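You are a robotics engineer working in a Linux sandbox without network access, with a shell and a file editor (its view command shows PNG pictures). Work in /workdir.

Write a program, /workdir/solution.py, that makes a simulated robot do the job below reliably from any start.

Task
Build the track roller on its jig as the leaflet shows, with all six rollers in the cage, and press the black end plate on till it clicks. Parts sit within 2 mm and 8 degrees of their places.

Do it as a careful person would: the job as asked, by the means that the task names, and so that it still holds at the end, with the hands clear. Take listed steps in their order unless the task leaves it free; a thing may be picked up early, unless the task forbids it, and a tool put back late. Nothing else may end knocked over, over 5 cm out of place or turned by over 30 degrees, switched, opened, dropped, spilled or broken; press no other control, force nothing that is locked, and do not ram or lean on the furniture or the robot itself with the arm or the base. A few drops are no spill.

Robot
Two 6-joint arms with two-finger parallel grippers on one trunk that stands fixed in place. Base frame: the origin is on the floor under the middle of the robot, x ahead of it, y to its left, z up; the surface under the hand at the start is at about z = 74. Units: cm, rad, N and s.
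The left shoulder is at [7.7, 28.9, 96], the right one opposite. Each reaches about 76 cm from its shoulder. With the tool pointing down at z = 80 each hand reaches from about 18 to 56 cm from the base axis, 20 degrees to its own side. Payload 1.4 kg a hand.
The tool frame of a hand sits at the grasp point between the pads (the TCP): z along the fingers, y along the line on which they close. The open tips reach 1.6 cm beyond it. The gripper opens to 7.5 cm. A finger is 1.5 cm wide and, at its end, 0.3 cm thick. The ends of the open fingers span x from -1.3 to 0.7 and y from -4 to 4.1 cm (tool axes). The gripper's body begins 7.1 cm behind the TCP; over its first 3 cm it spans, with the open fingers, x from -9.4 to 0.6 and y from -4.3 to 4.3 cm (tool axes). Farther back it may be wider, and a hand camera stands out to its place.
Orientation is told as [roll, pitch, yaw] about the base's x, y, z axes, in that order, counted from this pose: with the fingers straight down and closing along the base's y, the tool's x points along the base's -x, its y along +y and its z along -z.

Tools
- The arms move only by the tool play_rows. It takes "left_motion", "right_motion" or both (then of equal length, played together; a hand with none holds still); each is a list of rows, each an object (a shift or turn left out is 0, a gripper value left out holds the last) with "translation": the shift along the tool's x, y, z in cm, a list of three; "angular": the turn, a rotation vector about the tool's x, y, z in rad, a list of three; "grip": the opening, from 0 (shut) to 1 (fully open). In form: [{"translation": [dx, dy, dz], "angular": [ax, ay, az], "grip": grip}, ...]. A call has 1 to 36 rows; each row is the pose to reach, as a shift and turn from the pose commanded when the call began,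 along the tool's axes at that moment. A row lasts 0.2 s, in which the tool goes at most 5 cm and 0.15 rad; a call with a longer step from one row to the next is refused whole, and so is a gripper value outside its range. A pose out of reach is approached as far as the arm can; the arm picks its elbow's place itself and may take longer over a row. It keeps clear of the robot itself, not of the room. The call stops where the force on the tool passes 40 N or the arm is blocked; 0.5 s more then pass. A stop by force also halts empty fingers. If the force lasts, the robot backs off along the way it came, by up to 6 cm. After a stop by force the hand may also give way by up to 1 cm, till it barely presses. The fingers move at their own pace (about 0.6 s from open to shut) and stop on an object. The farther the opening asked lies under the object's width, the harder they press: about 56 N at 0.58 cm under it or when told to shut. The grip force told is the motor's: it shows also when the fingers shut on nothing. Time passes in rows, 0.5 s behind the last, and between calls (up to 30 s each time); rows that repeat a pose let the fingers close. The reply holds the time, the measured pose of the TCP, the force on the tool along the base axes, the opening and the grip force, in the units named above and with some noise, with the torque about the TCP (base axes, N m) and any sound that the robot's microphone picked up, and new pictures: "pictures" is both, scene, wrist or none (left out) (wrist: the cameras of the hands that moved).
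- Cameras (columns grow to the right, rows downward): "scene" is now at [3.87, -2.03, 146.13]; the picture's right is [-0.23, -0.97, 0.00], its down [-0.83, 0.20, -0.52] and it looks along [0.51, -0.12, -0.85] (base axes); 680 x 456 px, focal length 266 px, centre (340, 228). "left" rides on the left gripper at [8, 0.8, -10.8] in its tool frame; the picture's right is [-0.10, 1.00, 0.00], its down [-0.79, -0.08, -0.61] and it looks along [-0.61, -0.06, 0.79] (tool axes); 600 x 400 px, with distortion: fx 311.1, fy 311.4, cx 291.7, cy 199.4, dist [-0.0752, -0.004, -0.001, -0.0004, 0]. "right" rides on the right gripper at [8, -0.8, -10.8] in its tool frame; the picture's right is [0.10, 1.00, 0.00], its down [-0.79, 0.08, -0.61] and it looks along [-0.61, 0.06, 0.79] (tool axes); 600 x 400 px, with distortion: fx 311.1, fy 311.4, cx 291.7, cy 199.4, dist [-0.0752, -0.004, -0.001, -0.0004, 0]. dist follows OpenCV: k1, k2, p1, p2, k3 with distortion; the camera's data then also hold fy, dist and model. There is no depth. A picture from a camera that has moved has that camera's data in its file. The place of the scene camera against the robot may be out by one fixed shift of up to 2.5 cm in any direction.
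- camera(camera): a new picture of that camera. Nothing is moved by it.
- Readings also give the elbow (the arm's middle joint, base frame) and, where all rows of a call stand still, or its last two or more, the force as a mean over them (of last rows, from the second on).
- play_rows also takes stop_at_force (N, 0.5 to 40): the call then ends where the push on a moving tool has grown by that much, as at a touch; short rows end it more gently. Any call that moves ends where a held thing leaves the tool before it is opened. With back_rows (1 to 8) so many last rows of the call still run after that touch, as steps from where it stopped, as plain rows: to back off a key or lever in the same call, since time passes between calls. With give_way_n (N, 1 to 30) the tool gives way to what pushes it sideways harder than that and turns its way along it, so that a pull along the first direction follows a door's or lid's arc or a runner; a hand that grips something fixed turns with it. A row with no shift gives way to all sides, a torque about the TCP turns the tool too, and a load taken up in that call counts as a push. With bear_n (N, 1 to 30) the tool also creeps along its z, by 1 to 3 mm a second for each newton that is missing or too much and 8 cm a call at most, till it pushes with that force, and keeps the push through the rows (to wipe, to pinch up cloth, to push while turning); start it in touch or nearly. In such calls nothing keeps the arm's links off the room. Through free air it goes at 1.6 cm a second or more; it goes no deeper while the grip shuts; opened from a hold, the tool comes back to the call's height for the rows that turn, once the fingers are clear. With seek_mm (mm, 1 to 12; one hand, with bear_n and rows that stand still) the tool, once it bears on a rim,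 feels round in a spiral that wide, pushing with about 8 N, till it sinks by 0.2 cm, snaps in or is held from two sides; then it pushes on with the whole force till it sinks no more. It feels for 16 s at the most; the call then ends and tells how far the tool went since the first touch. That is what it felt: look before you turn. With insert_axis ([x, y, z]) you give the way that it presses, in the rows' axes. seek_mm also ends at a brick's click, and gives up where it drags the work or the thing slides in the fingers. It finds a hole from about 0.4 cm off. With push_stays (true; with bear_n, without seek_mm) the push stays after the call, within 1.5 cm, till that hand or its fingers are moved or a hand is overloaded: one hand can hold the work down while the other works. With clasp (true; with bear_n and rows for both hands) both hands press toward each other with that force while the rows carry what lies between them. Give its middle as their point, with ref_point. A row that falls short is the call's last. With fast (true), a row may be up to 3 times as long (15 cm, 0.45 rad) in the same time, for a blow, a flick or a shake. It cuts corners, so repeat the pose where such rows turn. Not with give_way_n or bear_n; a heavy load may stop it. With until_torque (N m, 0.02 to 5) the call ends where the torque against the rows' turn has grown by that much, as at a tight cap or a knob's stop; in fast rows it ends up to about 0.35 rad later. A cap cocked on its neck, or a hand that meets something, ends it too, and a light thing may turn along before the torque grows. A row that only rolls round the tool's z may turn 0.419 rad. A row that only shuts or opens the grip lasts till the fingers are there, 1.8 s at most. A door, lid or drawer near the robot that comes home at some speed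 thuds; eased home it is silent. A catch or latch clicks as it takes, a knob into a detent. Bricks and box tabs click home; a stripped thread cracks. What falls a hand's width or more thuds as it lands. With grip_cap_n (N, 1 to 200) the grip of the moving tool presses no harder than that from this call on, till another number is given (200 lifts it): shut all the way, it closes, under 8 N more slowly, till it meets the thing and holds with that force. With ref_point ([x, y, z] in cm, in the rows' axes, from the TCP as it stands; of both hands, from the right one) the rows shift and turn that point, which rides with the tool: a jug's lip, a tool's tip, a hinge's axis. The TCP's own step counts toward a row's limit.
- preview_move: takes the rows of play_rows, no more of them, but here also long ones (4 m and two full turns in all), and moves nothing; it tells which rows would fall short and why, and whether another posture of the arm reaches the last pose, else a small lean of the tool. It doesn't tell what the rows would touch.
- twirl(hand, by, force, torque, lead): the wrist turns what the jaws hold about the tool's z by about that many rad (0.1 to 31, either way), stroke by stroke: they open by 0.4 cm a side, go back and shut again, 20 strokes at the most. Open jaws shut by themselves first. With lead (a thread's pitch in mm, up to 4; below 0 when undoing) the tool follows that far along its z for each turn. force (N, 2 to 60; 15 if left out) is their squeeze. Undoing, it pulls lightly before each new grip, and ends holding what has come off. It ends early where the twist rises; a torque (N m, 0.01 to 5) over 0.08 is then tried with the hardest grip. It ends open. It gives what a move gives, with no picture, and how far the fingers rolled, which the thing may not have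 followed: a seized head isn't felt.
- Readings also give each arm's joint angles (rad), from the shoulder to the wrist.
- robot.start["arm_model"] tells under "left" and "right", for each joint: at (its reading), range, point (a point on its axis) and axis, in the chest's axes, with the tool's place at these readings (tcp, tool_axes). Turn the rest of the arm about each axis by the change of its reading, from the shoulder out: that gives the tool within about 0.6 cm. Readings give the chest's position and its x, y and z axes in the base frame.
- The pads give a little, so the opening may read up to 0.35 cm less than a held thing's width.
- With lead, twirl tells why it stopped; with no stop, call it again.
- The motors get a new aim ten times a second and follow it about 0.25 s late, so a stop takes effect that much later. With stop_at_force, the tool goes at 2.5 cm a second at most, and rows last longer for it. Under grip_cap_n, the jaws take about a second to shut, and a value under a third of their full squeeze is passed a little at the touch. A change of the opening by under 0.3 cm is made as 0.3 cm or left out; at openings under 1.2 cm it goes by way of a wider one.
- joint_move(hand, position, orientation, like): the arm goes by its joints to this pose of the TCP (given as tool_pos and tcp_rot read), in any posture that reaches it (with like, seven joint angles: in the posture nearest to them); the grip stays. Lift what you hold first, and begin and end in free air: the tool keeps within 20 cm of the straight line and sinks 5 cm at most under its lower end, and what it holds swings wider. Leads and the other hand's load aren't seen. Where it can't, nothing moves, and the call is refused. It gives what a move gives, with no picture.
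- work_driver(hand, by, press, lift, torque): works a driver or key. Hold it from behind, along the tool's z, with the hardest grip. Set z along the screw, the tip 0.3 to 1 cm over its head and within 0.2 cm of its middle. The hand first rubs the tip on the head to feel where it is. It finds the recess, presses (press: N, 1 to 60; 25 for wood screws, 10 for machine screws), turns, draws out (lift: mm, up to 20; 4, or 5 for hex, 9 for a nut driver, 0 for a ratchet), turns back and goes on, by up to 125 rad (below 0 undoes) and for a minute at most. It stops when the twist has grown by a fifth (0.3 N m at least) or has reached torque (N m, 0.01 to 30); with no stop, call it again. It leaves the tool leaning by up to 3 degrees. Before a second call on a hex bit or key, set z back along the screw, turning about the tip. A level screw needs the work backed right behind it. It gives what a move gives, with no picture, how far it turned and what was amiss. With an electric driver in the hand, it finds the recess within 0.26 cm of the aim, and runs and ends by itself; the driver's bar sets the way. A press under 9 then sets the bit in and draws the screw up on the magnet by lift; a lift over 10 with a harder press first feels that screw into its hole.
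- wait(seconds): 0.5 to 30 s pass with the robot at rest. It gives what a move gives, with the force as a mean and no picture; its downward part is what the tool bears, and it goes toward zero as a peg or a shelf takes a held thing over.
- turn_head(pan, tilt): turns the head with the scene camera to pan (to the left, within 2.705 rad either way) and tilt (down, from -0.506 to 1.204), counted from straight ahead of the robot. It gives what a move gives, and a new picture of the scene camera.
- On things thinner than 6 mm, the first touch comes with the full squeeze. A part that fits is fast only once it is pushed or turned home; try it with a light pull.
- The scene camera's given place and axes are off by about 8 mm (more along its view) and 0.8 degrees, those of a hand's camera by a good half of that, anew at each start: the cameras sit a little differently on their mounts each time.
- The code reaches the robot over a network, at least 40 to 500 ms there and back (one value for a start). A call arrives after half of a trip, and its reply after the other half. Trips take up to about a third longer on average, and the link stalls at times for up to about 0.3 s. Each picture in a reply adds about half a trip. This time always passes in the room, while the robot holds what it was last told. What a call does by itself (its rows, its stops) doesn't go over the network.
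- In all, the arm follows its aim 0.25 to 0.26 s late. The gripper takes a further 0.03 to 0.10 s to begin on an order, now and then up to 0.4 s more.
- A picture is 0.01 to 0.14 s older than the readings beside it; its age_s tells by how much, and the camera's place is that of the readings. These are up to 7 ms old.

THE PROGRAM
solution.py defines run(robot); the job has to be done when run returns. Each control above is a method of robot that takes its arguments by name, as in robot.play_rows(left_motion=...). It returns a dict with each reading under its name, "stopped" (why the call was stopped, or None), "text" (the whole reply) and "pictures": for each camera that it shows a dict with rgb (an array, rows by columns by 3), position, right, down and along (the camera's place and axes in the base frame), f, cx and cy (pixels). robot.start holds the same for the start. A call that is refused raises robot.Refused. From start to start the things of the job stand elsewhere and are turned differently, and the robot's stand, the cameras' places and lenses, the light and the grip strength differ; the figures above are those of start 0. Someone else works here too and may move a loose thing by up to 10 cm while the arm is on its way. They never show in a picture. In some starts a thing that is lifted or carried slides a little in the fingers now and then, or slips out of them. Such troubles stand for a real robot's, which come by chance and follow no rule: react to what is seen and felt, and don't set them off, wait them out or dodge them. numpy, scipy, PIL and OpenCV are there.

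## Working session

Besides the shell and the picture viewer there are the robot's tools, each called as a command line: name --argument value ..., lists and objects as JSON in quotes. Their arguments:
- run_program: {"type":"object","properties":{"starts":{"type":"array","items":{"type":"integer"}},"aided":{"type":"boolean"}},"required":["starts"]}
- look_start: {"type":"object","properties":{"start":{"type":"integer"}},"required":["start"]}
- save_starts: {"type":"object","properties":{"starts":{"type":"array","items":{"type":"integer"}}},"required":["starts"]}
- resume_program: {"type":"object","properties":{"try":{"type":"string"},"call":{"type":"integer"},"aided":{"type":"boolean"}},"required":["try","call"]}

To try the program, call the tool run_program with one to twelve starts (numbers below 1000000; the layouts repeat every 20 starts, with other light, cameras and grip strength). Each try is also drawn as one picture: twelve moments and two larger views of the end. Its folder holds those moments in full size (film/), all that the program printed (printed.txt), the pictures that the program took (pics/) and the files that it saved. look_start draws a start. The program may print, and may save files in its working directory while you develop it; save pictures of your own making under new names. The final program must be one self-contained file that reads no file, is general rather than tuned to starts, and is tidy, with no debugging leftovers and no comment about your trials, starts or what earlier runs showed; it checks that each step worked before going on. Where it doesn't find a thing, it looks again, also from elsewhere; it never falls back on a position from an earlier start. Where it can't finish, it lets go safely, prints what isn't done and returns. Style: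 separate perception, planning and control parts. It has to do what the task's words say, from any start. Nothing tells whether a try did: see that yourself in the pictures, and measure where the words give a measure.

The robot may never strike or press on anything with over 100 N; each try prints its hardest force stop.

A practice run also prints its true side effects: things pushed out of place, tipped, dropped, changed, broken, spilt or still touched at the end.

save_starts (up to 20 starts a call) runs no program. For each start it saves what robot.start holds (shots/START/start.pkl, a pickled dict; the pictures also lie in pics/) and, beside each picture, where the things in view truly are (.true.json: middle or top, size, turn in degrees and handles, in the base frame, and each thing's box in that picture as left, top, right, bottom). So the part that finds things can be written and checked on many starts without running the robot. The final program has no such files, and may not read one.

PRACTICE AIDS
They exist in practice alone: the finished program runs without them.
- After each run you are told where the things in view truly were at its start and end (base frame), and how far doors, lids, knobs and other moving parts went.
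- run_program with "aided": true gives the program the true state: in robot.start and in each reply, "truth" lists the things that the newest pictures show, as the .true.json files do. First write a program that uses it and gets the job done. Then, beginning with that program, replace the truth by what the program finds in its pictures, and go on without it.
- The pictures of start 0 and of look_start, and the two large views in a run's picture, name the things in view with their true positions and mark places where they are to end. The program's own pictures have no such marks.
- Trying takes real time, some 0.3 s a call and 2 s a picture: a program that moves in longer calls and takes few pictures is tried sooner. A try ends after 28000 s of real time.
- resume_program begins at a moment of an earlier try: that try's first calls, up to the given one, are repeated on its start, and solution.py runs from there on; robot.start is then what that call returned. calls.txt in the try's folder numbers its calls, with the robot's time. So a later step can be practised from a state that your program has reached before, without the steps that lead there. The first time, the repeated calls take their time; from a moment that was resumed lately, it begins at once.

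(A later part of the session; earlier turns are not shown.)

```bash
cd /workdir; cat src/e2_close.py src/e3_astray.py
```

```text
# ======================================================================================
# Perception: close looks
# ======================================================================================

LEAST_SUPPORT = {RACE: 0.45, CAGE: 0.35, TYRE: 0.35, ROLLER: 0.3, END_PLATE: 0.6}


def bodies(things, drift=np.eye(4)):
    return [tubes(drift @ thing.pose, thing.kind.body) for thing in things]


def fit_part(view, kind, guess, spread, reach=0.0, heights=(0.0,), blockers=()):
    fitter = OutlineFitter(view, kind.outline, kind.core, blockers)
    return fitter.fit(guess, spread, reach, heights, (3, 2, 2, 2))


def locate(view, kind, guess, blockers=(), turns=(0.0,)):
    """Fits a part that stands near guess, starting from each of the turns."""
    spread = [0.8, 0.8, 0.01, 0.003, 0.003, 0.1 if kind is CAGE else 1e-4]
    fit = max((fit_part(view, kind, guess @ turn(2, angle), spread, 0.8, blockers=blockers)
               for angle in turns), key=lambda fit: fit.support)
    dbg('locate', kind.name, fit.support, fit.seen, 10 * step_between(guess, fit.pose)[:3], fits=[(kind.name, fit.pose)]) #dbg
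    return Fit(upright(place_of(fit.pose), heading_of(fit.pose)), fit.support, fit.seen)


def shows_part(fit, kind, share=1.0):
    return fit.support > share * LEAST_SUPPORT[kind] and fit.seen > 0.3


def round_top(view, channel, roller, radii):
    """A channel's values on circles at the height of a roller's top."""
    points = np.multiply.outer(radii, spoke(np.arange(24) * np.pi / 12)) + ROLLER.height * Z
    return view.sample(channel, view.pixels(carry(roller, points)))


def has_plain_top(view, roller, steel):
    """Whether there is an even face of steel where the roller's top would be."""
    light, steel = (round_top(view, channel, roller, (0.1, 0.25, 0.36)) for channel in (view.light, steel))
    return light.std() < 0.15 * (light.mean() + 0.2) and steel.mean() > 0.75


def stands_alone(view, roller):
    return round_top(view, view.mirror, roller, (0.75, 0.88)).mean() < 0.42


def recognise(view, bench, thing, reach):
    """The part, exactly placed, if the view shows it within reach of where it was; or None."""
    kind = thing.part
    above = TopView([view], thing.foot, reach + 5, 0.1 if kind is ROLLER else 0.2)
    scores = above.likeness(kind)
    if kind is ROLLER:
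        scores = np.maximum(scores, above.lone_disc(thing.foot[2] - TABLE + kind.height))
    peaks = above.peaks(kind, scores * (apart(above.grid.xy, thing.foot) < reach), 0.4)
    dbg('recognise', kind.name, thing.foot, thing.score, [(p.score, p.foot - thing.foot) for p in peaks]) #dbg
    if not peaks:
        return None
    foot = bench.ground(min(peaks, key=lambda peak: apart(peak.foot, thing.foot) - 3 * peak.score).foot)
    if kind is ROLLER:
        if off_bolts(bench.jig, foot) < 0.9:
            return None
        fallen = spot_fallen_roller(view, foot)
        if fallen is not None:
            return Thing(FALLEN_ROLLER, fallen, sure=True)
    fit = locate(view, kind, upright(foot), bodies(bench.built) + [tubes(bench.jig, JIG_BODY)],
                 np.radians([0, 15, 30, -15] if kind is CAGE else [0]))
    if kind is ROLLER and not (has_plain_top(view, fit.pose, view.mirror) and stands_alone(view, fit.pose)):
        return None
    return Thing(kind, fit.pose, sure=True) if shows_part(fit, kind) else None


def relocate(view, bench, thing):
    """A known part's pose in the terms of the view, or None if it has gone. Where the view
    can't tell, the pose stands."""
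    if not in_sight(view, thing.foot[None] + thing.kind.height * Z, view.blockers[1:])[0]:
        return thing.pose
    if thing.kind is FALLEN_ROLLER:
        pose = spot_fallen_roller(view, thing.foot)
        if pose is None or apart(place_of(pose), thing.foot) > 0.8:
            return None
        return pose @ turn(2, np.pi * ((invert(thing.pose) @ pose)[0, 0] < 0))
    fit = locate(view, thing.kind, thing.pose, bodies(bench.built))
    return fit.pose if shows_part(fit, thing.kind, 0.75) else None


def triangulate(view, seen, known):
    """A part seen at a slant lies somewhere along the line of sight: where that passes closest
    to the point at which the part is known to stand."""
    sight = unit(carry(seen, Z) - view.eye)
    return shift((known - place_of(seen)) @ sight * sight) @ seen


def sight_jig(view, bench, blockers=()):
    """How the jig shows in a close view; None if it doesn't."""
    fit = OutlineFitter(view, jig_outline, JIG_BODY, bodies(bench.built) + list(blockers)).fit(
        bench.jig, [0.25, 0.25, 0.2, 0.01, 0.01, 0.01], 0.5, windows=(4, 3, 2, 2))
    dbg(fits=[('jig', fit.pose)]) #dbg
    if fit.seen > 0.3: dbg('jig', fit.support, fit.seen, step_between(bench.jig, fit.pose) * [10, 10, 10, 57, 57, 57]) #dbg
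    return fit if fit.support > 0.55 and fit.seen > 0.3 else None


def sight_load(view, kind, guess, loose, blockers=()):
    """Fits the held part. loose: it may have slid between the fingers since guess."""
    swing = 0.01 if kind is ROLLER else 0.03
    spread = [0.3, 0.04, 0.15, 0.006, swing, 0.02 if kind is CAGE else 1e-4] if loose else [
        0.15, 0.06, 0.02, 0.004, 0.004, 0.03 if kind is CAGE else 1e-4]
    fit = fit_part(view, kind, guess, spread, 0.25, blockers=blockers)
    dbg('load', fit.support, fit.seen, step_between(guess, fit.pose) * [10, 10, 10, 57, 57, 57], fits=[(kind.name, fit.pose)]) #dbg
    return fit


def sight_tyre(view, jig, blockers):
    """How far the seated tyre lies off the jig's axis."""
    seat = jig @ shift(TYRE.seat * Z)
    fit = fit_part(view, TYRE, seat, [0.1, 0.1, 0.01, 0.002, 0.002, 1e-4], 0.2, blockers=blockers)
    dbg('gap', fit.support, 10 * (place_of(fit.pose) - place_of(seat)), fits=[('tyre', fit.pose)]) #dbg
    return (place_of(fit.pose) - place_of(seat)) * shows_part(fit, TYRE)


def sight_cage(view, jig, bench, blockers=()):
    """By what angle the cage in the tyre has turned; 0 if the view doesn't tell."""
    drift = jig @ invert(bench.jig)
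    cage = drift @ bench.cage.pose
    around = bodies([thing for thing in bench.built if thing.kind is not CAGE], drift)
    fitter = OutlineFitter(view, prong_tips_outline, (), around + list(blockers))
    fit = max((fitter.fit(cage @ turn(2, angle), [0.05, 0.05, 0.01, 0.002, 0.002, 0.1], windows=(3, 2, 2))
               for angle in np.radians(np.arange(-24, 31, 6))), key=lambda fit: fit.support)
    dbg('turned', fit.support, fit.seen, 57.3 * wrap(heading_of(invert(cage) @ fit.pose), np.pi / 3)) #dbg
    return wrap(heading_of(invert(cage) @ fit.pose), np.pi / 3) * (fit.support > 0.62 and fit.seen > 0.6)


def sight_work(view, bench, kind, seats):
    """The part that a steep view, tied to the jig, shows at or over one of the seats; or None."""
    spread = [0.1, 0.1, 0.2, 0.03, 0.03, 0.1 if kind is CAGE else 1e-4]
    best, found = LEAST_SUPPORT[kind], None
    for seat in seats:
        for height in np.array([0, 0.6, 1.0]) * (kind.entry - kind.seat):
            fit = fit_part(view, kind, seat @ shift(height * Z), spread, 0.2,
                           blockers=bodies(thing for thing in bench.built if thing.kind is not ROLLER))
            solid = kind is not ROLLER or has_plain_top(view, fit.pose, view.steel)
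            if solid: dbg('work', kind.name, height, fit.support, fit.seen, step_between(seat, fit.pose) * [10, 10, 10, 57, 57, 57]) #dbg
            worth = fit.support - 0.12 * (height > 0)
            if solid and fit.seen > 0.3 and worth > best:
                best, found = worth, Thing(kind, fit.pose, sure=True)
    if found: dbg(fits=[(kind.name, found.pose)]) #dbg
    return found


def is_seated(thing, seats):
    """Whether a part on the jig is down on one of the seats, as near as a view can tell."""
    seat = min(seats, key=lambda seat: apart(place_of(seat), thing.foot))
    turned = thing.kind is CAGE and abs(wrap(heading_of(invert(seat) @ thing.pose), np.pi / 3)) > 0.11
    proud = thing.foot[2] - seat[2, 3] > 0.6
    return not (turned or proud or apart(place_of(seat), thing.foot) > 0.35)

# ======================================================================================
# Perception: parts that have fallen askew
# ======================================================================================

def edge_field(view, bench):
    """At each pixel an edge's clarity (0 to 1), as a complex number turned by twice the
    angle of the edge's normal. The edges of the jig and the work are left out."""
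    field = 0
    for channel, faintest in ((np.sqrt(view.light + 0.05), 0.02), (view.hue, 0.06)):
        across, down = (ndimage.gaussian_filter(channel, 0.8, order) for order in ((0, 1), (1, 0)))
        field = field + ((across + 1j * down) / faintest) ** 2
    strength, known = np.abs(field) + 1e-6, np.zeros_like(field)
    cores = [tubes(thing.pose, thing.kind.core) for thing in bench.built] + [tubes(bench.jig, JIG_BODY)]
    for pose, outline in [(bench.jig, jig_outline)] + [(thing.pose, thing.kind.contour) for thing in bench.built]:
        _, pixels, normals, _ = OutlineFitter(view, outline, (), cores).lay_out(pose)
        for step in range(-3, 4):
            columns, rows = np.rint(pixels + step * normals[:, ::-1] * [1, -1]).astype(int).T
            known[rows, columns] = (normals @ [1, 1j]) ** 2
    known = 4 * ndimage.gaussian_filter(known, 1.3)
    explained = ramp((field * known.conj()).real / strength / np.maximum(np.abs(known), 1), 0.3, 0.7)
    return field / (1 + strength) * strength / ndimage.maximum_filter(strength, 3) * (1 - explained)


class Silhouettes:
    """How a part shows from any angle to its axis. Points are complex numbers about its
    middle, with its axis along the real ones: first those on its edges, then some within."""

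    ON_EDGES, WITHIN, STEP = 48, 16, np.radians(3)

    def __init__(self, kind):
        aspects = [self.aspect(kind, angle) for angle in np.arange(self.STEP / 2, np.pi + self.STEP, self.STEP)]
        self.points, self.normals, lengths = (np.array(column, np.complex64) for column in zip(*aspects))
        self.weights = np.sqrt(lengths.real / lengths.real.mean())

    def aspect(self, kind, angle):
        """The points, their edges' normals (at twice their angles), and the edges' length."""
        frame = shift(kind.height / 2 * Z) @ turn(1, angle)
        eye = carry(frame, 20 * Z)
        rows = kind.contour(eye)
        rays = rows[:, None, :3] + unit(eye - rows[:, None, :3]) * np.arange(0.05, 7, 0.05)[:, None]
        rows = rows[~tubes(np.eye(4), kind.core)(rays).any(1)]
        points, further = (local @ [-1, 1j, 0] / (1 - local[:, 2] / 20) for local in (
            carry(invert(frame), rows[:, :3] + way) for way in (0, 0.1 * rows[:, 3:6])))
        lengths = np.cumsum(np.abs(further - points))
        chosen = np.searchsorted(lengths, (np.arange(self.ON_EDGES) + 0.5) / self.ON_EDGES * lengths[-1])
        spots = np.random.default_rng(0).uniform(-1.4, 1.4, (600, 3)) * (X + Y) * kind.radius
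        rays = carry(frame, spots[:, None] + np.arange(-3, 3, 0.1)[:, None] * Z)
        within = spots[tubes(np.eye(4), kind.bulk)(rays).any(1)] @ [-1, 1j, 0]
        return (np.r_[points[chosen], np.resize(within, self.WITHIN)],
                -np.exp(2j * np.angle(further - points))[chosen], lengths[-1])

    def scores(self, view, edges, off_colour, middles, axes):
        """How well a view bears out the part with each of the middles and axes. Edges that
        all run one way count for nothing."""
        ahead = unit(view.eye - middles)
        aspect = (np.arccos(np.clip((ahead * axes).sum(1), -1, 1)) / self.STEP).astype(int)
        side = unit(np.cross(axes, ahead))
        origin, up, right = ((view.pixels(middles + way) @ [1, 1j]).astype(np.complex64)[:, None]
                             for way in (0, np.cross(ahead, side), side))
        pixels = origin + (up - origin) * self.points[aspect].real + (right - origin) * self.points[aspect].imag
        columns, rows = (np.clip(part + 0.5, 0, size - 1).astype(np.int32)
                         for part, size in zip((pixels.real, pixels.imag), view.size))
        normals, count = self.normals[aspect] * np.exp(2j * np.angle(up - origin)), self.ON_EDGES
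        support = (edges[rows[:, :count], columns[:, :count]] * normals.conj()).real
        return (self.weights[aspect] * (support.mean(1) - np.abs((support * normals).mean(1)))
                - 0.15 * off_colour[rows[:, count:], columns[:, count:]].mean(1))


class Rummage:
    """Finds a part that lies at any lean, from several views. Many random poses compete
    and are bettered step by step, while the pictures' edges are blurred ever less."""

    # How many poses go on, the blur in pixels, and the length of their steps.
    ROUNDS = ((6000, 3.0, 0.18), (3000, 2.5, 0.15), (1500, 2.0, 0.12), (800, 1.5, 0.09),
              (400, 1.2, 0.06), (200, 0.8, 0.05), (200, 0.6, 0.03), (200, 0.6, 0.02))

    def __init__(self, views, bench, kind):
        self.views, self.bench, self.kind, self.silhouettes = views, bench, kind, Silhouettes(kind)
        self.rng = np.random.default_rng(0)
        self.edges, self.off_colours, self.found = [], [], []
        for view in views:
            shown = np.pad(view.unblocked[2:-2, 2:-2], 2)
            colour = {CAGE: view.brass, ROLLER: view.steel}.get(kind, view.mirror)
            self.edges.append((edge_field(view, bench) * shown).astype(np.complex64))
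            self.off_colours.append((1 - colour) * shown + 0.5 * (1 - shown))

    def poses(self, middles, axes):
        """Poses with these middles and axes, whose y is level."""
        leaning = turn(2, np.arctan2(axes[:, 1], axes[:, 0])) @ turn(1, np.arccos(np.clip(axes[:, 2], -1, 1)))
        return shift(middles) @ leaning @ shift(-self.kind.height / 2 * Z)

    def guesses(self, point, reach, count=400000):
        """Middles and axes at which the part could rest on the bench or the work."""
        kind, random = self.kind, self.rng.random
        axes = unit(self.rng.normal(size=(count, 3)))
        middles = point * (X + Y) + reach * random((count, 1)) * spoke(2 * np.pi * random(count))
        lowest = np.max([radius * np.hypot(*axes.T[:2]) - (z - kind.height / 2) * axes[:, 2]
                         for radius, z in kind.corners], axis=0)
        lift = np.where(apart(middles, self.bench.axis) < kind.radius + 2.2, 5.2 * random(count), 1.2 * random(count) ** 2)
        return middles + (TABLE + lowest + lift)[:, None] * Z, axes

    def scores(self, middles, axes, edges):
        batches = np.array_split(np.arange(len(middles)), len(middles) // 4000 + 1)
        return np.concatenate([np.mean([self.silhouettes.scores(*sight, middles[batch], axes[batch])
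                                        for sight in zip(self.views, edges, self.off_colours)], axis=0)
                               for batch in batches])

    def penalties(self, middles, axes, play):
        """For reaching into the bench or the work by more than play, and for touching nothing."""
        depths = self.bench.depths(carried(self.poses(middles, axes), self.kind.skin)).max(1)
        return (0.5 * np.maximum(depths - play, 0) + 0.2 * np.maximum(-depths - play - 0.2, 0)
                + self.ruled_out(middles))

    def ruled_out(self, middles):
        """Where something has been found before, or a bolt would pass for a roller."""
        spots = [apart(middles, thing.middle) < self.kind.radius for thing in self.found]
        return np.any(spots + [(off_bolts(self.bench.jig, middles) < 0.9) & (self.kind is ROLLER)], axis=0)

    def best(self, point, reach):
        """The likeliest thing within reach of the point, apart from those found before."""
        middles, axes = self.guesses(point, reach)
        scale = np.sqrt(max(self.kind.radius, 1.2) / 2.6)
        for count, blur, step in self.ROUNDS:
            edges = [ndimage.gaussian_filter(field, scale * blur) * max(scale * blur, 1) ** 0.7 for field in self.edges]
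            scores, play = self.scores(middles, axes, edges), 0.15 + 1.7 * step
            best = np.argsort(self.ruled_out(middles) - scores)[:4 * count]
            scores[best] -= self.penalties(middles[best], axes[best], play)
            best = best[np.argsort(-scores[best])[:count]]
            middles, axes, scores = middles[best], axes[best], scores[best]
            for _ in range(16):
                moved = middles + step * scale * self.rng.normal(size=middles.shape)
                turned = unit(axes + 0.5 * step / scale * self.rng.normal(size=axes.shape))
                trials = self.scores(moved, turned, edges)
                trials[trials > scores] -= self.penalties(moved[trials > scores], turned[trials > scores], play)
                better = trials > scores
                middles[better], axes[better], scores[better] = moved[better], turned[better], trials[better]
        if self.kind in (TYRE, ROLLER):
            axes *= np.sign(axes[:, 2:])
        thing = Thing(self.kind, self.poses(middles, axes)[scores.argmax()], float(scores.max()))
        dbg('rummage', self.kind.name, thing.score, thing.middle - self.bench.axis, np.degrees(lean_of(thing.pose))) #dbg
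        self.found.append(thing)
        return thing
```

```bash
cd /workdir; cat src/f_plan.py
```

```text
# ======================================================================================
# Planning
# ======================================================================================

TILTS = np.radians([-33, -24, -12, 0, 8, 15, 22, 29, 36, 43, 50])
RIGHTING_TILTS = np.radians([(-25, 50), (-21, 53), (-17, 55)])
RISE = 2.5
PRESS_OPENING, PRESS_FORCE = 3.0, 30


def hand_points(opening):
    """Points on the skin of the hand, in the tool's frame, densest at the fingertips."""
    points = []
    for z in (TIP, 1.3, 1.0, 0.6, 0.1, -0.5, -1.2, -2.0, -2.7, -3.8, -4.7, -6.0):
        xs = np.linspace(finger_back(z), TIP_FRONT, 4 if z > 0 else 6)
        points += [(x, side * (opening / 2 + depth), z) for x in xs for side in (1, -1)
                   for depth in (0, finger_thickness(z))]
    points += [(x, y, -7.1) for x in (-9.4, -6, -3, TIP_FRONT) for y in (-4.4, -2, 0, 2, 4.4)]
    points += [(x, y, z) for x, z in ((4, -10.1), (8, -10.1), (10.1, -12.2), (9, -15))
               for y in (-2.9, 0, 2.9)]
    points += [(-4.4 + 3.5 * x, 3.5 * y, z) for x, y, _ in spoke(np.arange(8) * np.pi / 4)
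               for z in (-13, -18, -23)]
    return np.array(points)


def skin(opening, load=None):
    """Points on the hand and on the part it holds, in the tool's frame."""
    return np.vstack([hand_points(opening)] + ([carry(load.pose, load.kind.skin)] if load else []))


def stand_off(model, tool, points):
    """How far the tool has to move out to pass the platform on its way up or down."""
    spots = model.on_base(tool[None], points)
    return float(np.max((PLATFORM + 2.3 - spots[..., 0])[spots[..., 2] < PLATFORM_TOP + 0.5], initial=0))


def way_up(tools):
    """From where a hand comes down, for each cm of height: from straight above, or along
    its fingers if they lean far back, as they do to reach under something."""
    return np.where(tools[..., 2, :1] > 0.48, tools[..., :3, 2] / tools[..., 2, 2:3], Z)


def grasp_pose(kind, foot, yaw, tilt):
    """The tool pose(s) that hold a part whose underside is at foot."""
    yaw, tilt = np.broadcast_arrays(yaw, tilt)
    pad = 0.05 + 0.2 * np.clip(tilt / 0.5, -1, 1)
    if kind is FALLEN_ROLLER:
        pad = np.where(tilt <= RIGHTING_TILTS[-1, 0], 0.35, pad - 0.3)
    ahead = TIP * np.sin(tilt) - pad * np.cos(tilt)
    below = TIP * np.cos(tilt) + np.maximum(TIP_FRONT * np.sin(tilt), TIP_BACK * np.sin(tilt))
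    return hand_pose(foot - ahead[..., None] * spoke(yaw) + (kind.grip_height + below)[..., None] * Z,
                     yaw, tilt)


def grasp_yaws(kind, pose):
    """The turns of the hand at which the fingers may take a part."""
    if kind.facets:
        return heading_of(pose) + np.arange(kind.facets) * 2 * np.pi / kind.facets
    return np.radians(np.arange(0, 360, 10))


@dataclass
class Move:
    """A way to take a thing and put it down: the arm, its yaw and tilt at either end, and
    where the part is to be."""

    cost: float
    side: str = None
    take: tuple = None
    put: tuple = None
    goal: np.ndarray = None


class Planner:
    """Chooses arms, grasps and paths that keep clear of the bench's things. It shuns poses
    like those in failures."""

    TOO_COSTLY = 12.0

    def __init__(self, bench, models):
        self.bench, self.models = bench, models
        self.failures = {side: [] for side in models}

    def reach_cost(self, side, tools, rise):
        model = self.models[side]
        angles = model.angles(np.stack([tools, shift(rise * Z) @ tools]))
        slack = model.kin.slack(angles).min(0)
        contorted = 0.5 * angles[0, :, 4] ** 2 + 5 * ramp(-angles[0, :, 1], 0.35, 0.55) * ramp(angles[0, :, 2], 1.9, 2.15)
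        return np.where(slack > 0.035, 2 * np.exp(-np.abs(slack) / 0.12) + contorted, np.inf)

    def clearance(self, side, tools, points, without=None):
        """How far the points keep from known solids, and how far above unknown things.
        The robot itself insists on a gap at the platform."""
        spots = carried(tools, points)
        room = np.where(points[:, 2] < -3, spots[..., 2] - TABLE - 0.5, 9).min(1)
        for solid in self.bench.solids(without):
            near = solid.beyond(place_of(tools)) < 18
            if near.any():
                room[near] = np.minimum(room[near], solid.distance(spots[near]).min(1))
        for height in (0, 2.2):
            true, reckoned = off_platform(self.models[side].on_base(shift(height * way_up(tools)) @ tools, points))
            gap = np.where(points[:, 2] < -4, 1.5, 0.9)
            room = np.minimum(room, np.minimum(true - 0.4, reckoned - gap).min(1))
        heights = self.bench.grid.lookup(self.bench.heights, spots)
        return room, np.where(heights > 0, spots[..., 2] - TABLE - heights, 9).min(1)

    def sight_cost(self, side, tools, point, without=None):
        """Above zero where something stands between the camera and the point."""
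        model = self.models[side]
        rays = point + (place_of(tools @ model.mount())[:, None] - point) * np.linspace(0.1, 1, 25)[:, None]
        room = np.min([solid.distance(rays) for solid in self.bench.solids(without)]
                      + [off_platform(rays - model.origin) - 0.5], axis=0)
        return ramp(-room.min(1), -1.0, 0.0)

    def cost(self, side, tools, opening, without=None, rise=6.0):
        """How awkward each pose is for an arm; infinite where it can't be taken."""
        costs = self.reach_cost(side, tools, rise)
        able = np.isfinite(costs)
        if able.any():
            room, headroom = self.clearance(side, tools[able], hand_points(opening), without)
            cramped = 0.8 / (np.clip(room, 0, 2) + 0.1) + 2 * np.maximum(1.5 - headroom, 0)
            costs[able] += np.where((room > 0.12) & (headroom > -3.5), cramped, np.inf)
        for failed in self.failures[side]:
            alike = np.einsum("nij,ij->n", tools[:, :3, :3], failed[:3, :3]) > 1 + 2 * np.cos(0.4)
            costs += 2.0 * (alike & (apart(place_of(tools), place_of(failed)) < 3.5))
        return costs

    def grasp_costs(self, side, kind, pose, tilts, opening, without=None):
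        """For each tilt, the least cost of holding a part at pose, and the yaw for it."""
        yaws = grasp_yaws(kind, pose)
        tools = grasp_pose(kind, place_of(pose), yaws, tilts[:, None]).reshape(-1, 4, 4)
        costs = self.cost(side, tools, opening, without)
        raised = shift(2 * Z) @ tools
        costs += 2 * self.sight_cost(side, raised, place_of(pose) + (kind.height + 1) * Z, without)
        if apart(place_of(pose), self.bench.axis) < 3:
            jig = invert(raised @ self.models[side].mount()) @ self.bench.jig
            costs += 3 * ramp(-jig[:, 1, 3] / jig[:, 2, 3], 0.38, 0.6)
        costs = costs.reshape(len(tilts), -1)
        return costs.min(1), yaws[costs.argmin(1)]

    def mounting(self, thing, last_side=None):
        """The best move of a part onto the jig. A roller is best seen with the hand upright."""
        kind = thing.kind
        if kind is FALLEN_ROLLER or thing.askew:
            return Move(np.inf)
        goals = [seat @ shift(kind.fall * Z) for seat in self.bench.seats(kind)]
        dislike = np.where(TILTS < 0.55, 3 * np.tan(0.6 + np.clip(TILTS, 0, 0.55)) - 2, np.inf)
        return self.transfer(thing, goals, last_side, dislike if kind is ROLLER else 0)

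    def transfer(self, thing, goals, last_side=None, dislike=0):
        """The best move of a thing to one of the goal poses. dislike: a cost for each tilt."""
        best, kind = Move(np.inf), thing.kind
        for side in self.models:
            take, take_yaws = self.grasp_costs(side, kind, thing.pose, TILTS, kind.opening, thing)
            take += 4 * (TILTS - 0.1) ** 2 + dislike + 0.5 * (side != last_side)
            for goal in goals if np.isfinite(take).any() else ():
                put, put_yaws = self.grasp_costs(side, kind, goal, TILTS, release_opening(kind), thing)
                k = np.argmin(take + put)
                if take[k] + put[k] < best.cost:
                    best = Move(take[k] + put[k], side, (take_yaws[k], TILTS[k]), (put_yaws[k], TILTS[k]), goal)
        return best

    def righting(self, thing):
        """The best move that stands a fallen roller up, by tilting the hand that holds it."""
        best, (first, last) = Move(np.inf), RIGHTING_TILTS.T
        yaws = np.radians(np.arange(0, 360, 15))
        for side in self.models:
            take, take_yaws = self.grasp_costs(side, FALLEN_ROLLER, thing.pose, first, ROLLER.opening, thing)
            for k in np.flatnonzero(np.isfinite(take)):
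                for spot in self.free_spots(thing, 16):
                    tools = righted_pose(first[k], spot, yaws, last[k])
                    put = self.cost(side, tools, ROLLER.opening, thing) + 0.03 * apart(spot, thing.foot)
                    if take[k] + put.min() < best.cost:
                        best = Move(take[k] + put.min(), side, (take_yaws[k], first[k]),
                                    (yaws[put.argmin()], last[k]), upright(spot))
        return best

    def free_spots(self, thing, count):
        """Places on the bare table, within easy reach, with the most room round them."""
        bench = self.bench
        cells = bench.grid.points(TABLE)[::8, ::8]
        room = np.min([bench.distance_to((bench.heights > 0) | bench.scenery)[::8, ::8]]
                      + [solid.beyond(cells) for solid in bench.solids(thing)], axis=0)
        reach = np.min([np.abs(apart(cells, model.kin.base) - 38) for model in self.models.values()], axis=0)
        fit = ((room > thing.kind.radius + 2.5) & (cells[..., 0] > PLATFORM + 10)
               & (apart(cells, bench.axis) > 11) & (bench.beyond_bay(cells) < -5))
        worth = np.minimum(room, 8) - 0.5 * np.maximum(reach - 4, 0) - 0.1 * apart(cells, thing.foot)
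        spots = []
        for spot in cells[fit][np.argsort(-worth[fit])]:
            if len(spots) < count and all(apart(spot, other) > 4 for other in spots + [thing.foot]):
                spots.append(spot)
        return spots

    def relay(self, thing, last_side=None):
        """The best move to a free spot, from where the next one will be easier."""
        goals = []
        for spot in self.free_spots(thing, 16):
            shoulder = min((model.kin.base for model in self.models.values()), key=lambda base: apart(base, spot))
            goals.append(upright(spot, np.arctan2(*(spot - shoulder)[1::-1])))
        if thing.kind is FALLEN_ROLLER:
            goals.sort(key=lambda goal: min(
                self.grasp_costs(side, thing.kind, goal, RIGHTING_TILTS[:, 0], ROLLER.opening, thing)[0].min()
                for side in self.models))
        return self.transfer(thing, goals[:4], last_side)

    def rescue(self, thing):
        """The arm and tool pose that take a part lying askew across its level diameter, so that
        a tilt of the hand will set it up. A roller may have to be pinched lengthwise instead."""
        kind, axis = thing.kind, thing.pose[:3, 2]
        yaws, tilts, bites = (values.ravel() for values in np.meshgrid(
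            heading_of(thing.pose) + np.radians(np.arange(0, 360, 10)), np.radians(np.arange(-35, 56, 5)),
            (-0.2, 0, 0.2, 0.4, 0.7)))
        tools = hand_pose(carry(thing.pose, kind.waist * Z), yaws, tilts) @ shift(np.outer(bites - TIP, Z))
        axes = axis @ tools[:, :3, :3]
        upright_tilts = np.arctan2(-axes[:, 0], -axes[:, 2])
        dislike = np.where(np.abs(axes[:, 1]) < 0.12, 3 * (upright_tilts - 0.1) ** 2 + 20 * np.abs(axes[:, 1]), np.inf)
        if kind is ROLLER:
            dislike[np.abs(np.sin(yaws - heading_of(thing.pose))) > 0.99] = 12
        dislike += np.interp(bites, (-0.2, 0.2, 0.7), (30 if kind is ROLLER else np.inf, 3, 0))
        tools, dislike = tools[np.isfinite(dislike)], dislike[np.isfinite(dislike)]
        costs = {side: dislike + self.cost(side, tools, rescue_opening(kind), thing) for side in self.models}
        return self.cheapest(dict.fromkeys(costs, tools), costs)

    def unloading(self, side, load):
        """The tool pose that puts the held part on a free spot, as upright as may be; or None."""
        yaws, tilts = (values.ravel() for values in np.meshgrid(
            np.radians(np.arange(0, 360, 20)), np.radians(np.arange(-70, 76, 2.5))))
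        tools = hand_pose(0 * Z, yaws, tilts)
        parts = tools @ load.pose
        hand, part = (carried(*points)[..., 2].min(1) for points in (
            (tools, hand_points(FULL_OPENING)), (parts, load.kind.skin)))
        falls = np.maximum(part - hand + np.where(np.abs(tilts - 0.15) < 0.7, 0.15, 0.9), 0)
        leans = np.arccos(np.clip(parts[:, 2, 2], -1, 1))
        if load.kind is ROLLER:
            leans = np.minimum(leans, np.abs(leans - np.pi / 2) + 0.5)
        dislike = 10 * leans + 30 * np.maximum(leans - 1.15, 0) + 3 * falls
        tools = shift(np.outer(falls - part, Z) - place_of(parts) * (X + Y)) @ tools
        likely = dislike < dislike.min() + 4
        spots = self.free_spots(Thing(load.kind, upright(self.bench.axis)), 12)
        if not spots:
            return None
        tools = np.vstack([shift(spot) @ tools[likely] for spot in spots])
        costs = np.tile(dislike[likely], len(spots)) + self.cost(side, tools, rescue_opening(load.kind))
        return self.cheapest({side: tools}, {side: costs})[1]

    def pressing(self, last_side=None):
        """The arm and tool pose in which the fingertips stand on the seated end plate."""
        yaws = np.radians(np.arange(0, 360, 10))
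        tools = hand_pose(self.bench.axis + (END_PLATE.seat + END_PLATE.height + TIP) * Z, yaws, 0 * yaws)
        costs = {side: self.cost(side, shift(0.6 * Z) @ tools, PRESS_OPENING) + 0.5 * (side != last_side)
                 for side in self.models}
        return self.cheapest(dict.fromkeys(costs, tools), costs)

    @staticmethod
    def cheapest(tools, costs):
        """The arm and pose of the least cost; Nones if no arm can take any."""
        side = min(costs, key=lambda side: costs[side].min())
        return (side, tools[side][costs[side].argmin()]) if np.isfinite(costs[side].min()) else (None, None)

    def sweep(self):
        """Points whose close views cover the job's part of the bench, the nearest first."""
        points = carry(self.bench.jig, [(x, y, 0) for x in (-20, -7, 9) for y in (-17, 0, 17)])
        points[:, 0] = np.maximum(points[:, 0], PLATFORM + 5)
        return [point + 5 * Z for point in points]

    def aimed(self, side, point, yaws, tilts, aims):
        """Tool poses in which the point lies at aims, given in the camera's frame."""
        return hand_pose(point, yaws, tilts) @ shift(-carry(self.models[side].mount(), aims))

    def viewpoint(self, point, reach, last_side=None, without=None, avoid=()):
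        """The arm and tool pose for a steep, close look at what is within reach of a point, not
        from the places in avoid."""
        yaws, tilts, slopes, ranges = (values.ravel() for values in np.meshgrid(
            np.radians(np.arange(0, 360, 15)), np.radians(np.arange(-25, 51, 12.5)),
            (-0.3, -0.17), max(17.5, 2.2 * reach) + np.array([0, 3.5, 7.5])))
        tools, costs = {}, {}
        for side, model in self.models.items():
            tools[side] = self.aimed(side, point, yaws, tilts, ranges[:, None] * (Z + np.outer(slopes, Y)))
            eyes = place_of(tools[side] @ model.mount())
            costs[side] = (self.cost(side, tools[side], FULL_OPENING, rise=RISE) + 0.15 * ranges
                           + 3 * apart(eyes, point) / np.maximum(eyes[:, 2] - point[2], 1)
                           + 8 * self.sight_cost(side, tools[side], point, without)
                           + sum(4 * ramp(-np.linalg.norm(eyes - eye, axis=1), -12, -4) for eye in avoid)
                           + 1.5 * (side != last_side))
        return self.cheapest(tools, costs)

    def tour(self, side, count, rng):
        """Tool poses from which the arm's camera sees the jig in many different ways."""
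        yaws, tilts, across, down, ranges = rng.uniform(
            (-np.pi, -0.4, -0.35, -0.38, 18), (np.pi, 0.6, 0.35, -0.25, 27), (4000, 5)).T
        aims = unit(np.c_[across, down, np.ones_like(down)]) * ranges[:, None]
        tools = self.aimed(side, self.bench.axis + Z, yaws, tilts, aims)
        tools = tools[self.reach_cost(side, tools, RISE) < 1.5]
        room, headroom = self.clearance(side, tools, hand_points(FULL_OPENING))
        tools = tools[(room > 3.0) & (headroom > 3.5) & (tools[:, 2, 3] > TABLE + 9)][:count]
        return tools[np.argsort(self.models[side].angles(tools)[:, 5])]

    def route(self, side, start, end, opening, load=None):
        """Joint rows from start to end, lifted over whatever is between. load: the part
        that rides with the tool."""
        model, bench = self.models[side], self.bench
        first, last = model.tool(start), model.tool(end)
        count = int(max(np.abs(end - start).max() / 0.07, 1.2 * np.linalg.norm(place_of(last - first)) / 2.2)) + 2
        angles = np.linspace(start, end, count)
        tools = np.array([model.tool(row) for row in angles])
        points = skin(opening, load)
        spots = carried(tools, points)
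        tallest = max([kind.height for kind in PARTS if bench.missing(kind) - (load is not None and kind is load.kind)] + [2.0])
        roof = TABLE + np.maximum(bench.grid.lookup(ndimage.maximum_filter(bench.heights, 11), spots), tallest)
        for solid in bench.solids():
            roof = np.where(solid.beyond(spots) < 2.0, np.maximum(roof, solid.top), roof)
        roof[model.on_base(tools, points)[..., 0].min(0) < PLATFORM + 1.9] = PLATFORM_TOP + 0.8
        needed = np.maximum(roof + (2.5 if load is None else 1.4) - spots[..., 2], 0).max(1)
        steps = np.abs(np.arange(count) - np.arange(count)[:, None])
        lifts = (needed - 1.0 * np.maximum(steps - 1, 0)).max(1)
        up, down = (np.arange(0, lifts[k], 1.0) for k in (0, -1))
        path = np.vstack([shift(np.outer(up, Z)) @ first, shift(np.outer(lifts, Z)) @ tools,
                          shift(np.outer(down[::-1], Z)) @ last])
        return list(np.clip(model.angles(path), *(model.kin.limits + [0.01, -0.01]).T))[1:]


def release_opening(kind):
    return kind.grip_width + 0.6 if kind is ROLLER else kind.opening


def rescue_opening(kind):
    return min(2 * kind.radius + 2.0, FULL_OPENING)


def righted_pose(first_tilt, spot, yaw, tilt):
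    """The tool pose(s) in which a fallen roller, taken at first_tilt, stands on its edge at spot."""
    middle = carry(invert(grasp_pose(FALLEN_ROLLER, 0 * Z, 0.0, first_tilt)), ROLLER.radius * Z)
    lean = np.pi / 2 - (tilt - first_tilt)
    height = ROLLER.height / 2 * np.cos(lean) + ROLLER.radius * np.sin(lean)
    return hand_pose(spot + height * Z + 0 * spoke(yaw), yaw, tilt) @ shift(-middle)
```

```bash
cd /workdir; cat src/g_arm.py; cat dev.py dev_drop.py
```

```text
# ======================================================================================
# Control: one arm
# ======================================================================================


class Mishap(Exception):
    """A step went wrong in a way that another attempt may mend."""


class Arm:
    """Moves one arm along joint paths and makes up for the friction in its joints.

    Each joint is commanded ahead by what it trails, and exact poses are always entered
    from the same side. What is left of the error goes into the believed command.
    """

    TRAIL = np.array([0.004, 0.020, 0.010, 0.008, 0.010, 0.014])
    SIDEWAYS = np.array([1.0, 0, 0, 0, 1.0, 1.0])
    WIND_UP = 0.018
    ROWS_A_CALL = 36

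    def __init__(self, robot, side):
        self.robot, self.side = robot, side
        self.kin = Kinematics(robot.start, side)
        self.grip, self.clicks = 1.0, 0
        self.read(robot.start)
        self.forget_command()

    def read(self, reply):
        tool = shift(reply[self.side + "_tool_pos"])
        tool[:3, :3] = Rotation.from_euler("xyz", reply[self.side + "_tcp_rot"]).as_matrix()
        self.angles = self.kin.angles(tool @ FINGERS_DOWN)
        self.width = float(reply[self.side + "_width"])
        self.clicks += any(sound in str(reply.get("heard")) for sound in ("snap", "click"))
        self.reply = reply

    def forget_command(self):
        """After a stop the command is unknown: take it to be where the arm is."""
        self.command, self.goal = self.angles.copy(), self.angles.copy()
        self.course = np.zeros(6)

    def send(self, steps, **options):
        rows = [{"translation": step[:3].tolist(), "angular": step[3:].tolist(), "grip": self.grip}
                for step in steps]
        try:
            self.read(self.robot.play_rows(**{self.side + "_motion": rows}, **options))
        except self.robot.Refused as refusal:
            self.forget_command()
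            raise Mishap(f"a move was refused: {refusal}") from refusal

    def press(self, force, back):
        """Bears along the fingers till something clicks, then eases the command back till
        the tool has come away by back."""
        clicks = self.clicks
        for _ in range(2):
            self.send(np.zeros((25, 6)), bear_n=force)
            dbg('  bear', self.reply[self.side + '_contact_force'], self.reply[self.side + '_tool_pos'], self.reply.get('heard')) #dbg
            if self.clicks > clicks or self.reply["stopped"]:
                break
        pressed = self.kin.tool(self.angles)
        for _ in range(24):
            self.send(np.outer([0.4, 0.8, 1.2], np.r_[-Z, 0, 0, 0]))
            if step_between(pressed, self.kin.tool(self.angles))[2] < -back:
                break
        dbg('  back', self.reply[self.side + '_contact_force'], self.reply[self.side + '_tool_pos']) #dbg
        self.forget_command()

    def play(self, commands, **options):
        """Plays rows of joint commands. Tells whether they ran to their end."""
        commands = [row for start, end in zip([self.command] + commands, commands)
                    for row in self.rows_between(start, end, 4.4, 0.135)]
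        for first in range(0, len(commands), self.ROWS_A_CALL):
            part = commands[first:first + self.ROWS_A_CALL]
            start = self.kin.tool(self.command)
            self.send([step_between(start, pose) for pose in self.kin.tool(np.array(part))], **options)
            self.command = np.array(part[-1])
            short = "out of reach" in self.reply["text"] and np.abs(self.angles - self.command).max() > 0.06
            if self.reply["stopped"] or short:
                self.forget_command()
                return False
        return True

    def rows_between(self, start, end, pace, swing=0.075):
        """Joint rows from start to end, with at most pace cm and swing rad in each."""
        step = step_between(self.kin.tool(start), self.kin.tool(end))
        count = max(np.linalg.norm(step[:3]) / pace, np.linalg.norm(step[3:]) / swing,
                    np.abs(end - start).max() / swing)
        return list(np.linspace(start, end, int(count) + 2)[1:])

    def follow(self, rows, learn=0.0, **options):
        """Goes through joint rows, and makes up for that share of the error at the end."""
        commands, run = [], np.zeros(6)
        for row in rows:
            move = row - self.goal
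            course = np.where(np.abs(move) > 4e-4, np.sign(move), self.course)
            run = np.where(course == self.course, run, 0) + np.abs(move)
            self.goal, self.course = row, course
            commands.append(row + course * self.TRAIL)
        if not self.play(commands + commands[-1:], **options):
            return False
        self.command = self.command + np.where(run > 0.012, self.angles - self.goal, 0) * learn
        return True


class Hand:
    """An arm together with its model: it goes to true poses, grips and looks."""

    def __init__(self, robot, side):
        self.robot, self.side, self.arm = robot, side, Arm(robot, side)
        stated = stated_pose(robot.start["pictures"][side])
        self.model = ArmModel(self.arm.kin, invert(self.arm.kin.tool(self.arm.angles)) @ stated)
        self.rest = np.array([0.95 if side == "left" else -0.95, -0.15, 1.55, 1.6, 0, 0])
        self.load, self.errand = None, self.tool

    @property
    def tool(self):
        return self.model.tool(self.arm.angles)

    @property
    def aim(self):
        return self.model.tool(self.arm.goal)

    def angles(self, tools):
        return np.clip(self.model.angles(tools), *(self.arm.kin.limits + [0.005, -0.005]).T)

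    def picture(self):
        self.arm.play([self.arm.command], pictures="wrist")
        return self.arm.reply["pictures"][self.side], self.arm.angles, self.arm.width

    def view(self, picture=None):
        picture, angles, width = picture or self.picture()
        dbg(pose=self.model.camera(angles), tool=self.model.tool(angles), width=width, load=self.load and (self.load.kind.name, self.load.pose)) #dbg
        return View(picture, self.model.camera(angles),
                    [hand_blocker(self.model.tool(angles), width + 0.1), self.model.in_platform])

    @property
    def holds(self):
        return self.load is not None and self.arm.width > self.load.kind.grip_width - 0.6

    @property
    def carried(self):
        """The held part, where it now is in the room."""
        return Thing(self.load.kind, self.tool @ self.load.pose)

    def follow(self, rows, learn=1.0, **options):
        self.errand = self.model.tool(rows[-1])
        ran = self.arm.follow(rows, learn, **options)
        if self.load and not self.holds:
            raise Mishap(f"the {self.load.kind.name} left the fingers")
        if not ran:
            raise Mishap(f"the {self.side} arm was stopped: {self.arm.reply['stopped'] or 'out of reach'}")

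    def line(self, start, end, pace):
        """Joint rows along the straight line between two sets of angles."""
        first = self.model.tool(start)
        step = step_between(first, self.model.tool(end))
        shares = np.linspace(0, 1, int(np.linalg.norm(step[:3]) / pace) + 2)[1:]
        rows = self.angles(np.array([first @ nudge(share * step) for share in shares]))
        rows += np.outer(shares, end - rows[-1]) + np.outer(1 - shares, start - self.angles(first))
        return list(np.where(Arm.SIDEWAYS, start + np.outer(shares, end - start), rows))

    def above(self, angles, height=RISE):
        """The angles that lift the tool by height, slanting away from the platform if that
        is close. But for this, the joints that move the tool sideways stay as they are."""
        lifted = shift(height * Z) @ self.model.tool(angles)
        out = min(stand_off(self.model, lifted, skin(self.arm.width, self.load)), height)
        return self.angles(shift(out * X) @ lifted) + Arm.SIDEWAYS * (angles - self.angles(lifted))

    def rise(self, height):
        self.follow(self.line(self.arm.goal, self.above(self.arm.goal, max(height, 0)), 0.6), 0.0)

    def stroke(self, tool, pace=0.35, slant=0 * Z):
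        """Goes down to a pose. The joints that move the tool sideways are left alone, but for
        making up the level offset slant."""
        end = self.angles(tool)
        end = np.where(Arm.SIDEWAYS, self.arm.goal + end - self.angles(shift(slant) @ tool), end)
        self.follow(self.line(self.arm.goal, end, pace), 0.0)

    def enter(self, tool, learn=1.0):
        """Comes down to a nearby pose, with each joint arriving from its usual side."""
        end = self.angles(tool)
        top, wind_up = self.above(end), Arm.SIDEWAYS * Arm.WIND_UP
        below = place_of(tool)[2] + RISE - place_of(self.aim)[2]
        start = self.above(self.arm.goal, max(below - 1, 0))
        self.follow(self.line(self.arm.goal, start, 0.8) + self.arm.rows_between(start, top - wind_up, 1.0)
                    + [top - share * wind_up for share in (1, 0.6, 0.25, 0)] + self.line(top, end, 0.4), learn)

    def settle(self, tool, tolerance=0.05):
        """Enters a pose over again until the motors read that the fingertips are there."""
        for attempt in range(5):
            self.enter(tool, 0.5 if attempt else 1.0)
            if apart(carry(self.tool, TIP * Z), carry(tool, TIP * Z)) < tolerance * (1 + attempt / 3):
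                return

    def open(self, opening):
        self.load = None
        self.move_fingers(opening)

    def move_fingers(self, opening):
        self.arm.grip = opening / FULL_OPENING
        self.arm.play([self.arm.command] * 3)

import pickle, time, traceback
np.set_printoptions(precision=2,suppress=True,linewidth=170)
class Log:
    def __init__(s,robot):
        s.r=robot; s.start=robot.start; s.Refused=robot.Refused; s.n=0; s.log=[(0,'start',{},s.strip(robot.start))]; s.lines=[]
    def strip(s,d):
        d=dict(d); d['pictures']={c:{k:(cv2.imencode('.png',v,[cv2.IMWRITE_PNG_COMPRESSION,1])[1] if k=='rgb' else v) for k,v in p.items()} for c,p in (d.get('pictures') or {}).items()}; d['tag']=None; return d
    def __getattr__(s,n):
        def f(*a,**kw):
            s.n+=1; d=getattr(s.r,n)(*a,**kw); s.log.append((s.n,n,kw,s.strip(d)))
            if d.get('stopped'): dbg('STOPPED',d['stopped'])
            return d
        return f
def fmt(a):
    if isinstance(a,(float,np.floating)): return '%.2f'%a
    if isinstance(a,(list,tuple)): return '['+' '.join(fmt(x) for x in a)+']'
    if isinstance(a,np.ndarray): return '['+' '.join('%.1f'%x for x in a.ravel())+']'
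    return str(a)
def dbg(*a,**kw):
    d=LOG.log[-1][3]
    if 'fits' in kw: d.setdefault('fits',[]).extend(kw.pop('fits'))
    d.update(kw)
    if a: LOG.lines.append('%d '%LOG.n+' '.join(fmt(x) for x in a))
job_run=run
def run(robot):
    global LOG
    LOG=Log(robot)
    try: job_run(LOG)
    except Exception: dbg(traceback.format_exc()); print(traceback.format_exc()[-600:])
    finally:
        pickle.dump(LOG.log,open('log.pkl','wb')); open('dbg.txt','w').write('\n'.join(LOG.lines)+'\n')

real_insert=Handler.insert
DROPS={}
def insert(self,move):
    hand,kind=self.hand,self.hand.load.kind
    if not DROPS:
        DROPS['rng']=rng=np.random.default_rng(int(abs(sum(LOG.start['left_tool_pos'])*1000+sum(LOG.start['right_tool_pos'])*77700)))
        DROPS['todo']=PLAN(rng)
    rng=DROPS['rng']; key=(kind.name,6-self.bench.missing(ROLLER) if kind is ROLLER else 0)
    if key not in DROPS['todo']: return real_insert(self,move)
    DROPS['todo'].remove(key)
    goal=upright(place_of(move.goal),move.put[0])
    off=rng.uniform(0.2,1.2 if kind is ROLLER else 1.6)*spoke(rng.uniform(0,6.3))+(TABLE+kind.entry+rng.uniform(0.7,3.0)-goal[2,3])*Z
    self.mover.approach(shift(off)@goal@invert(hand.load.pose))
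    load=hand.load; dbg('DROPPED',kind.name,off); hand.open(kind.opening); hand.rise(2.0); hand.move_fingers(0); hand.load=load
    raise Mishap('test drop')
Handler.insert=insert
def PLAN(rng): return [('inner race',0),('cage',0),('tyre',0),('end plate',0)]+[('roller',int(k)) for k in rng.permutation(6)[:2]]
```

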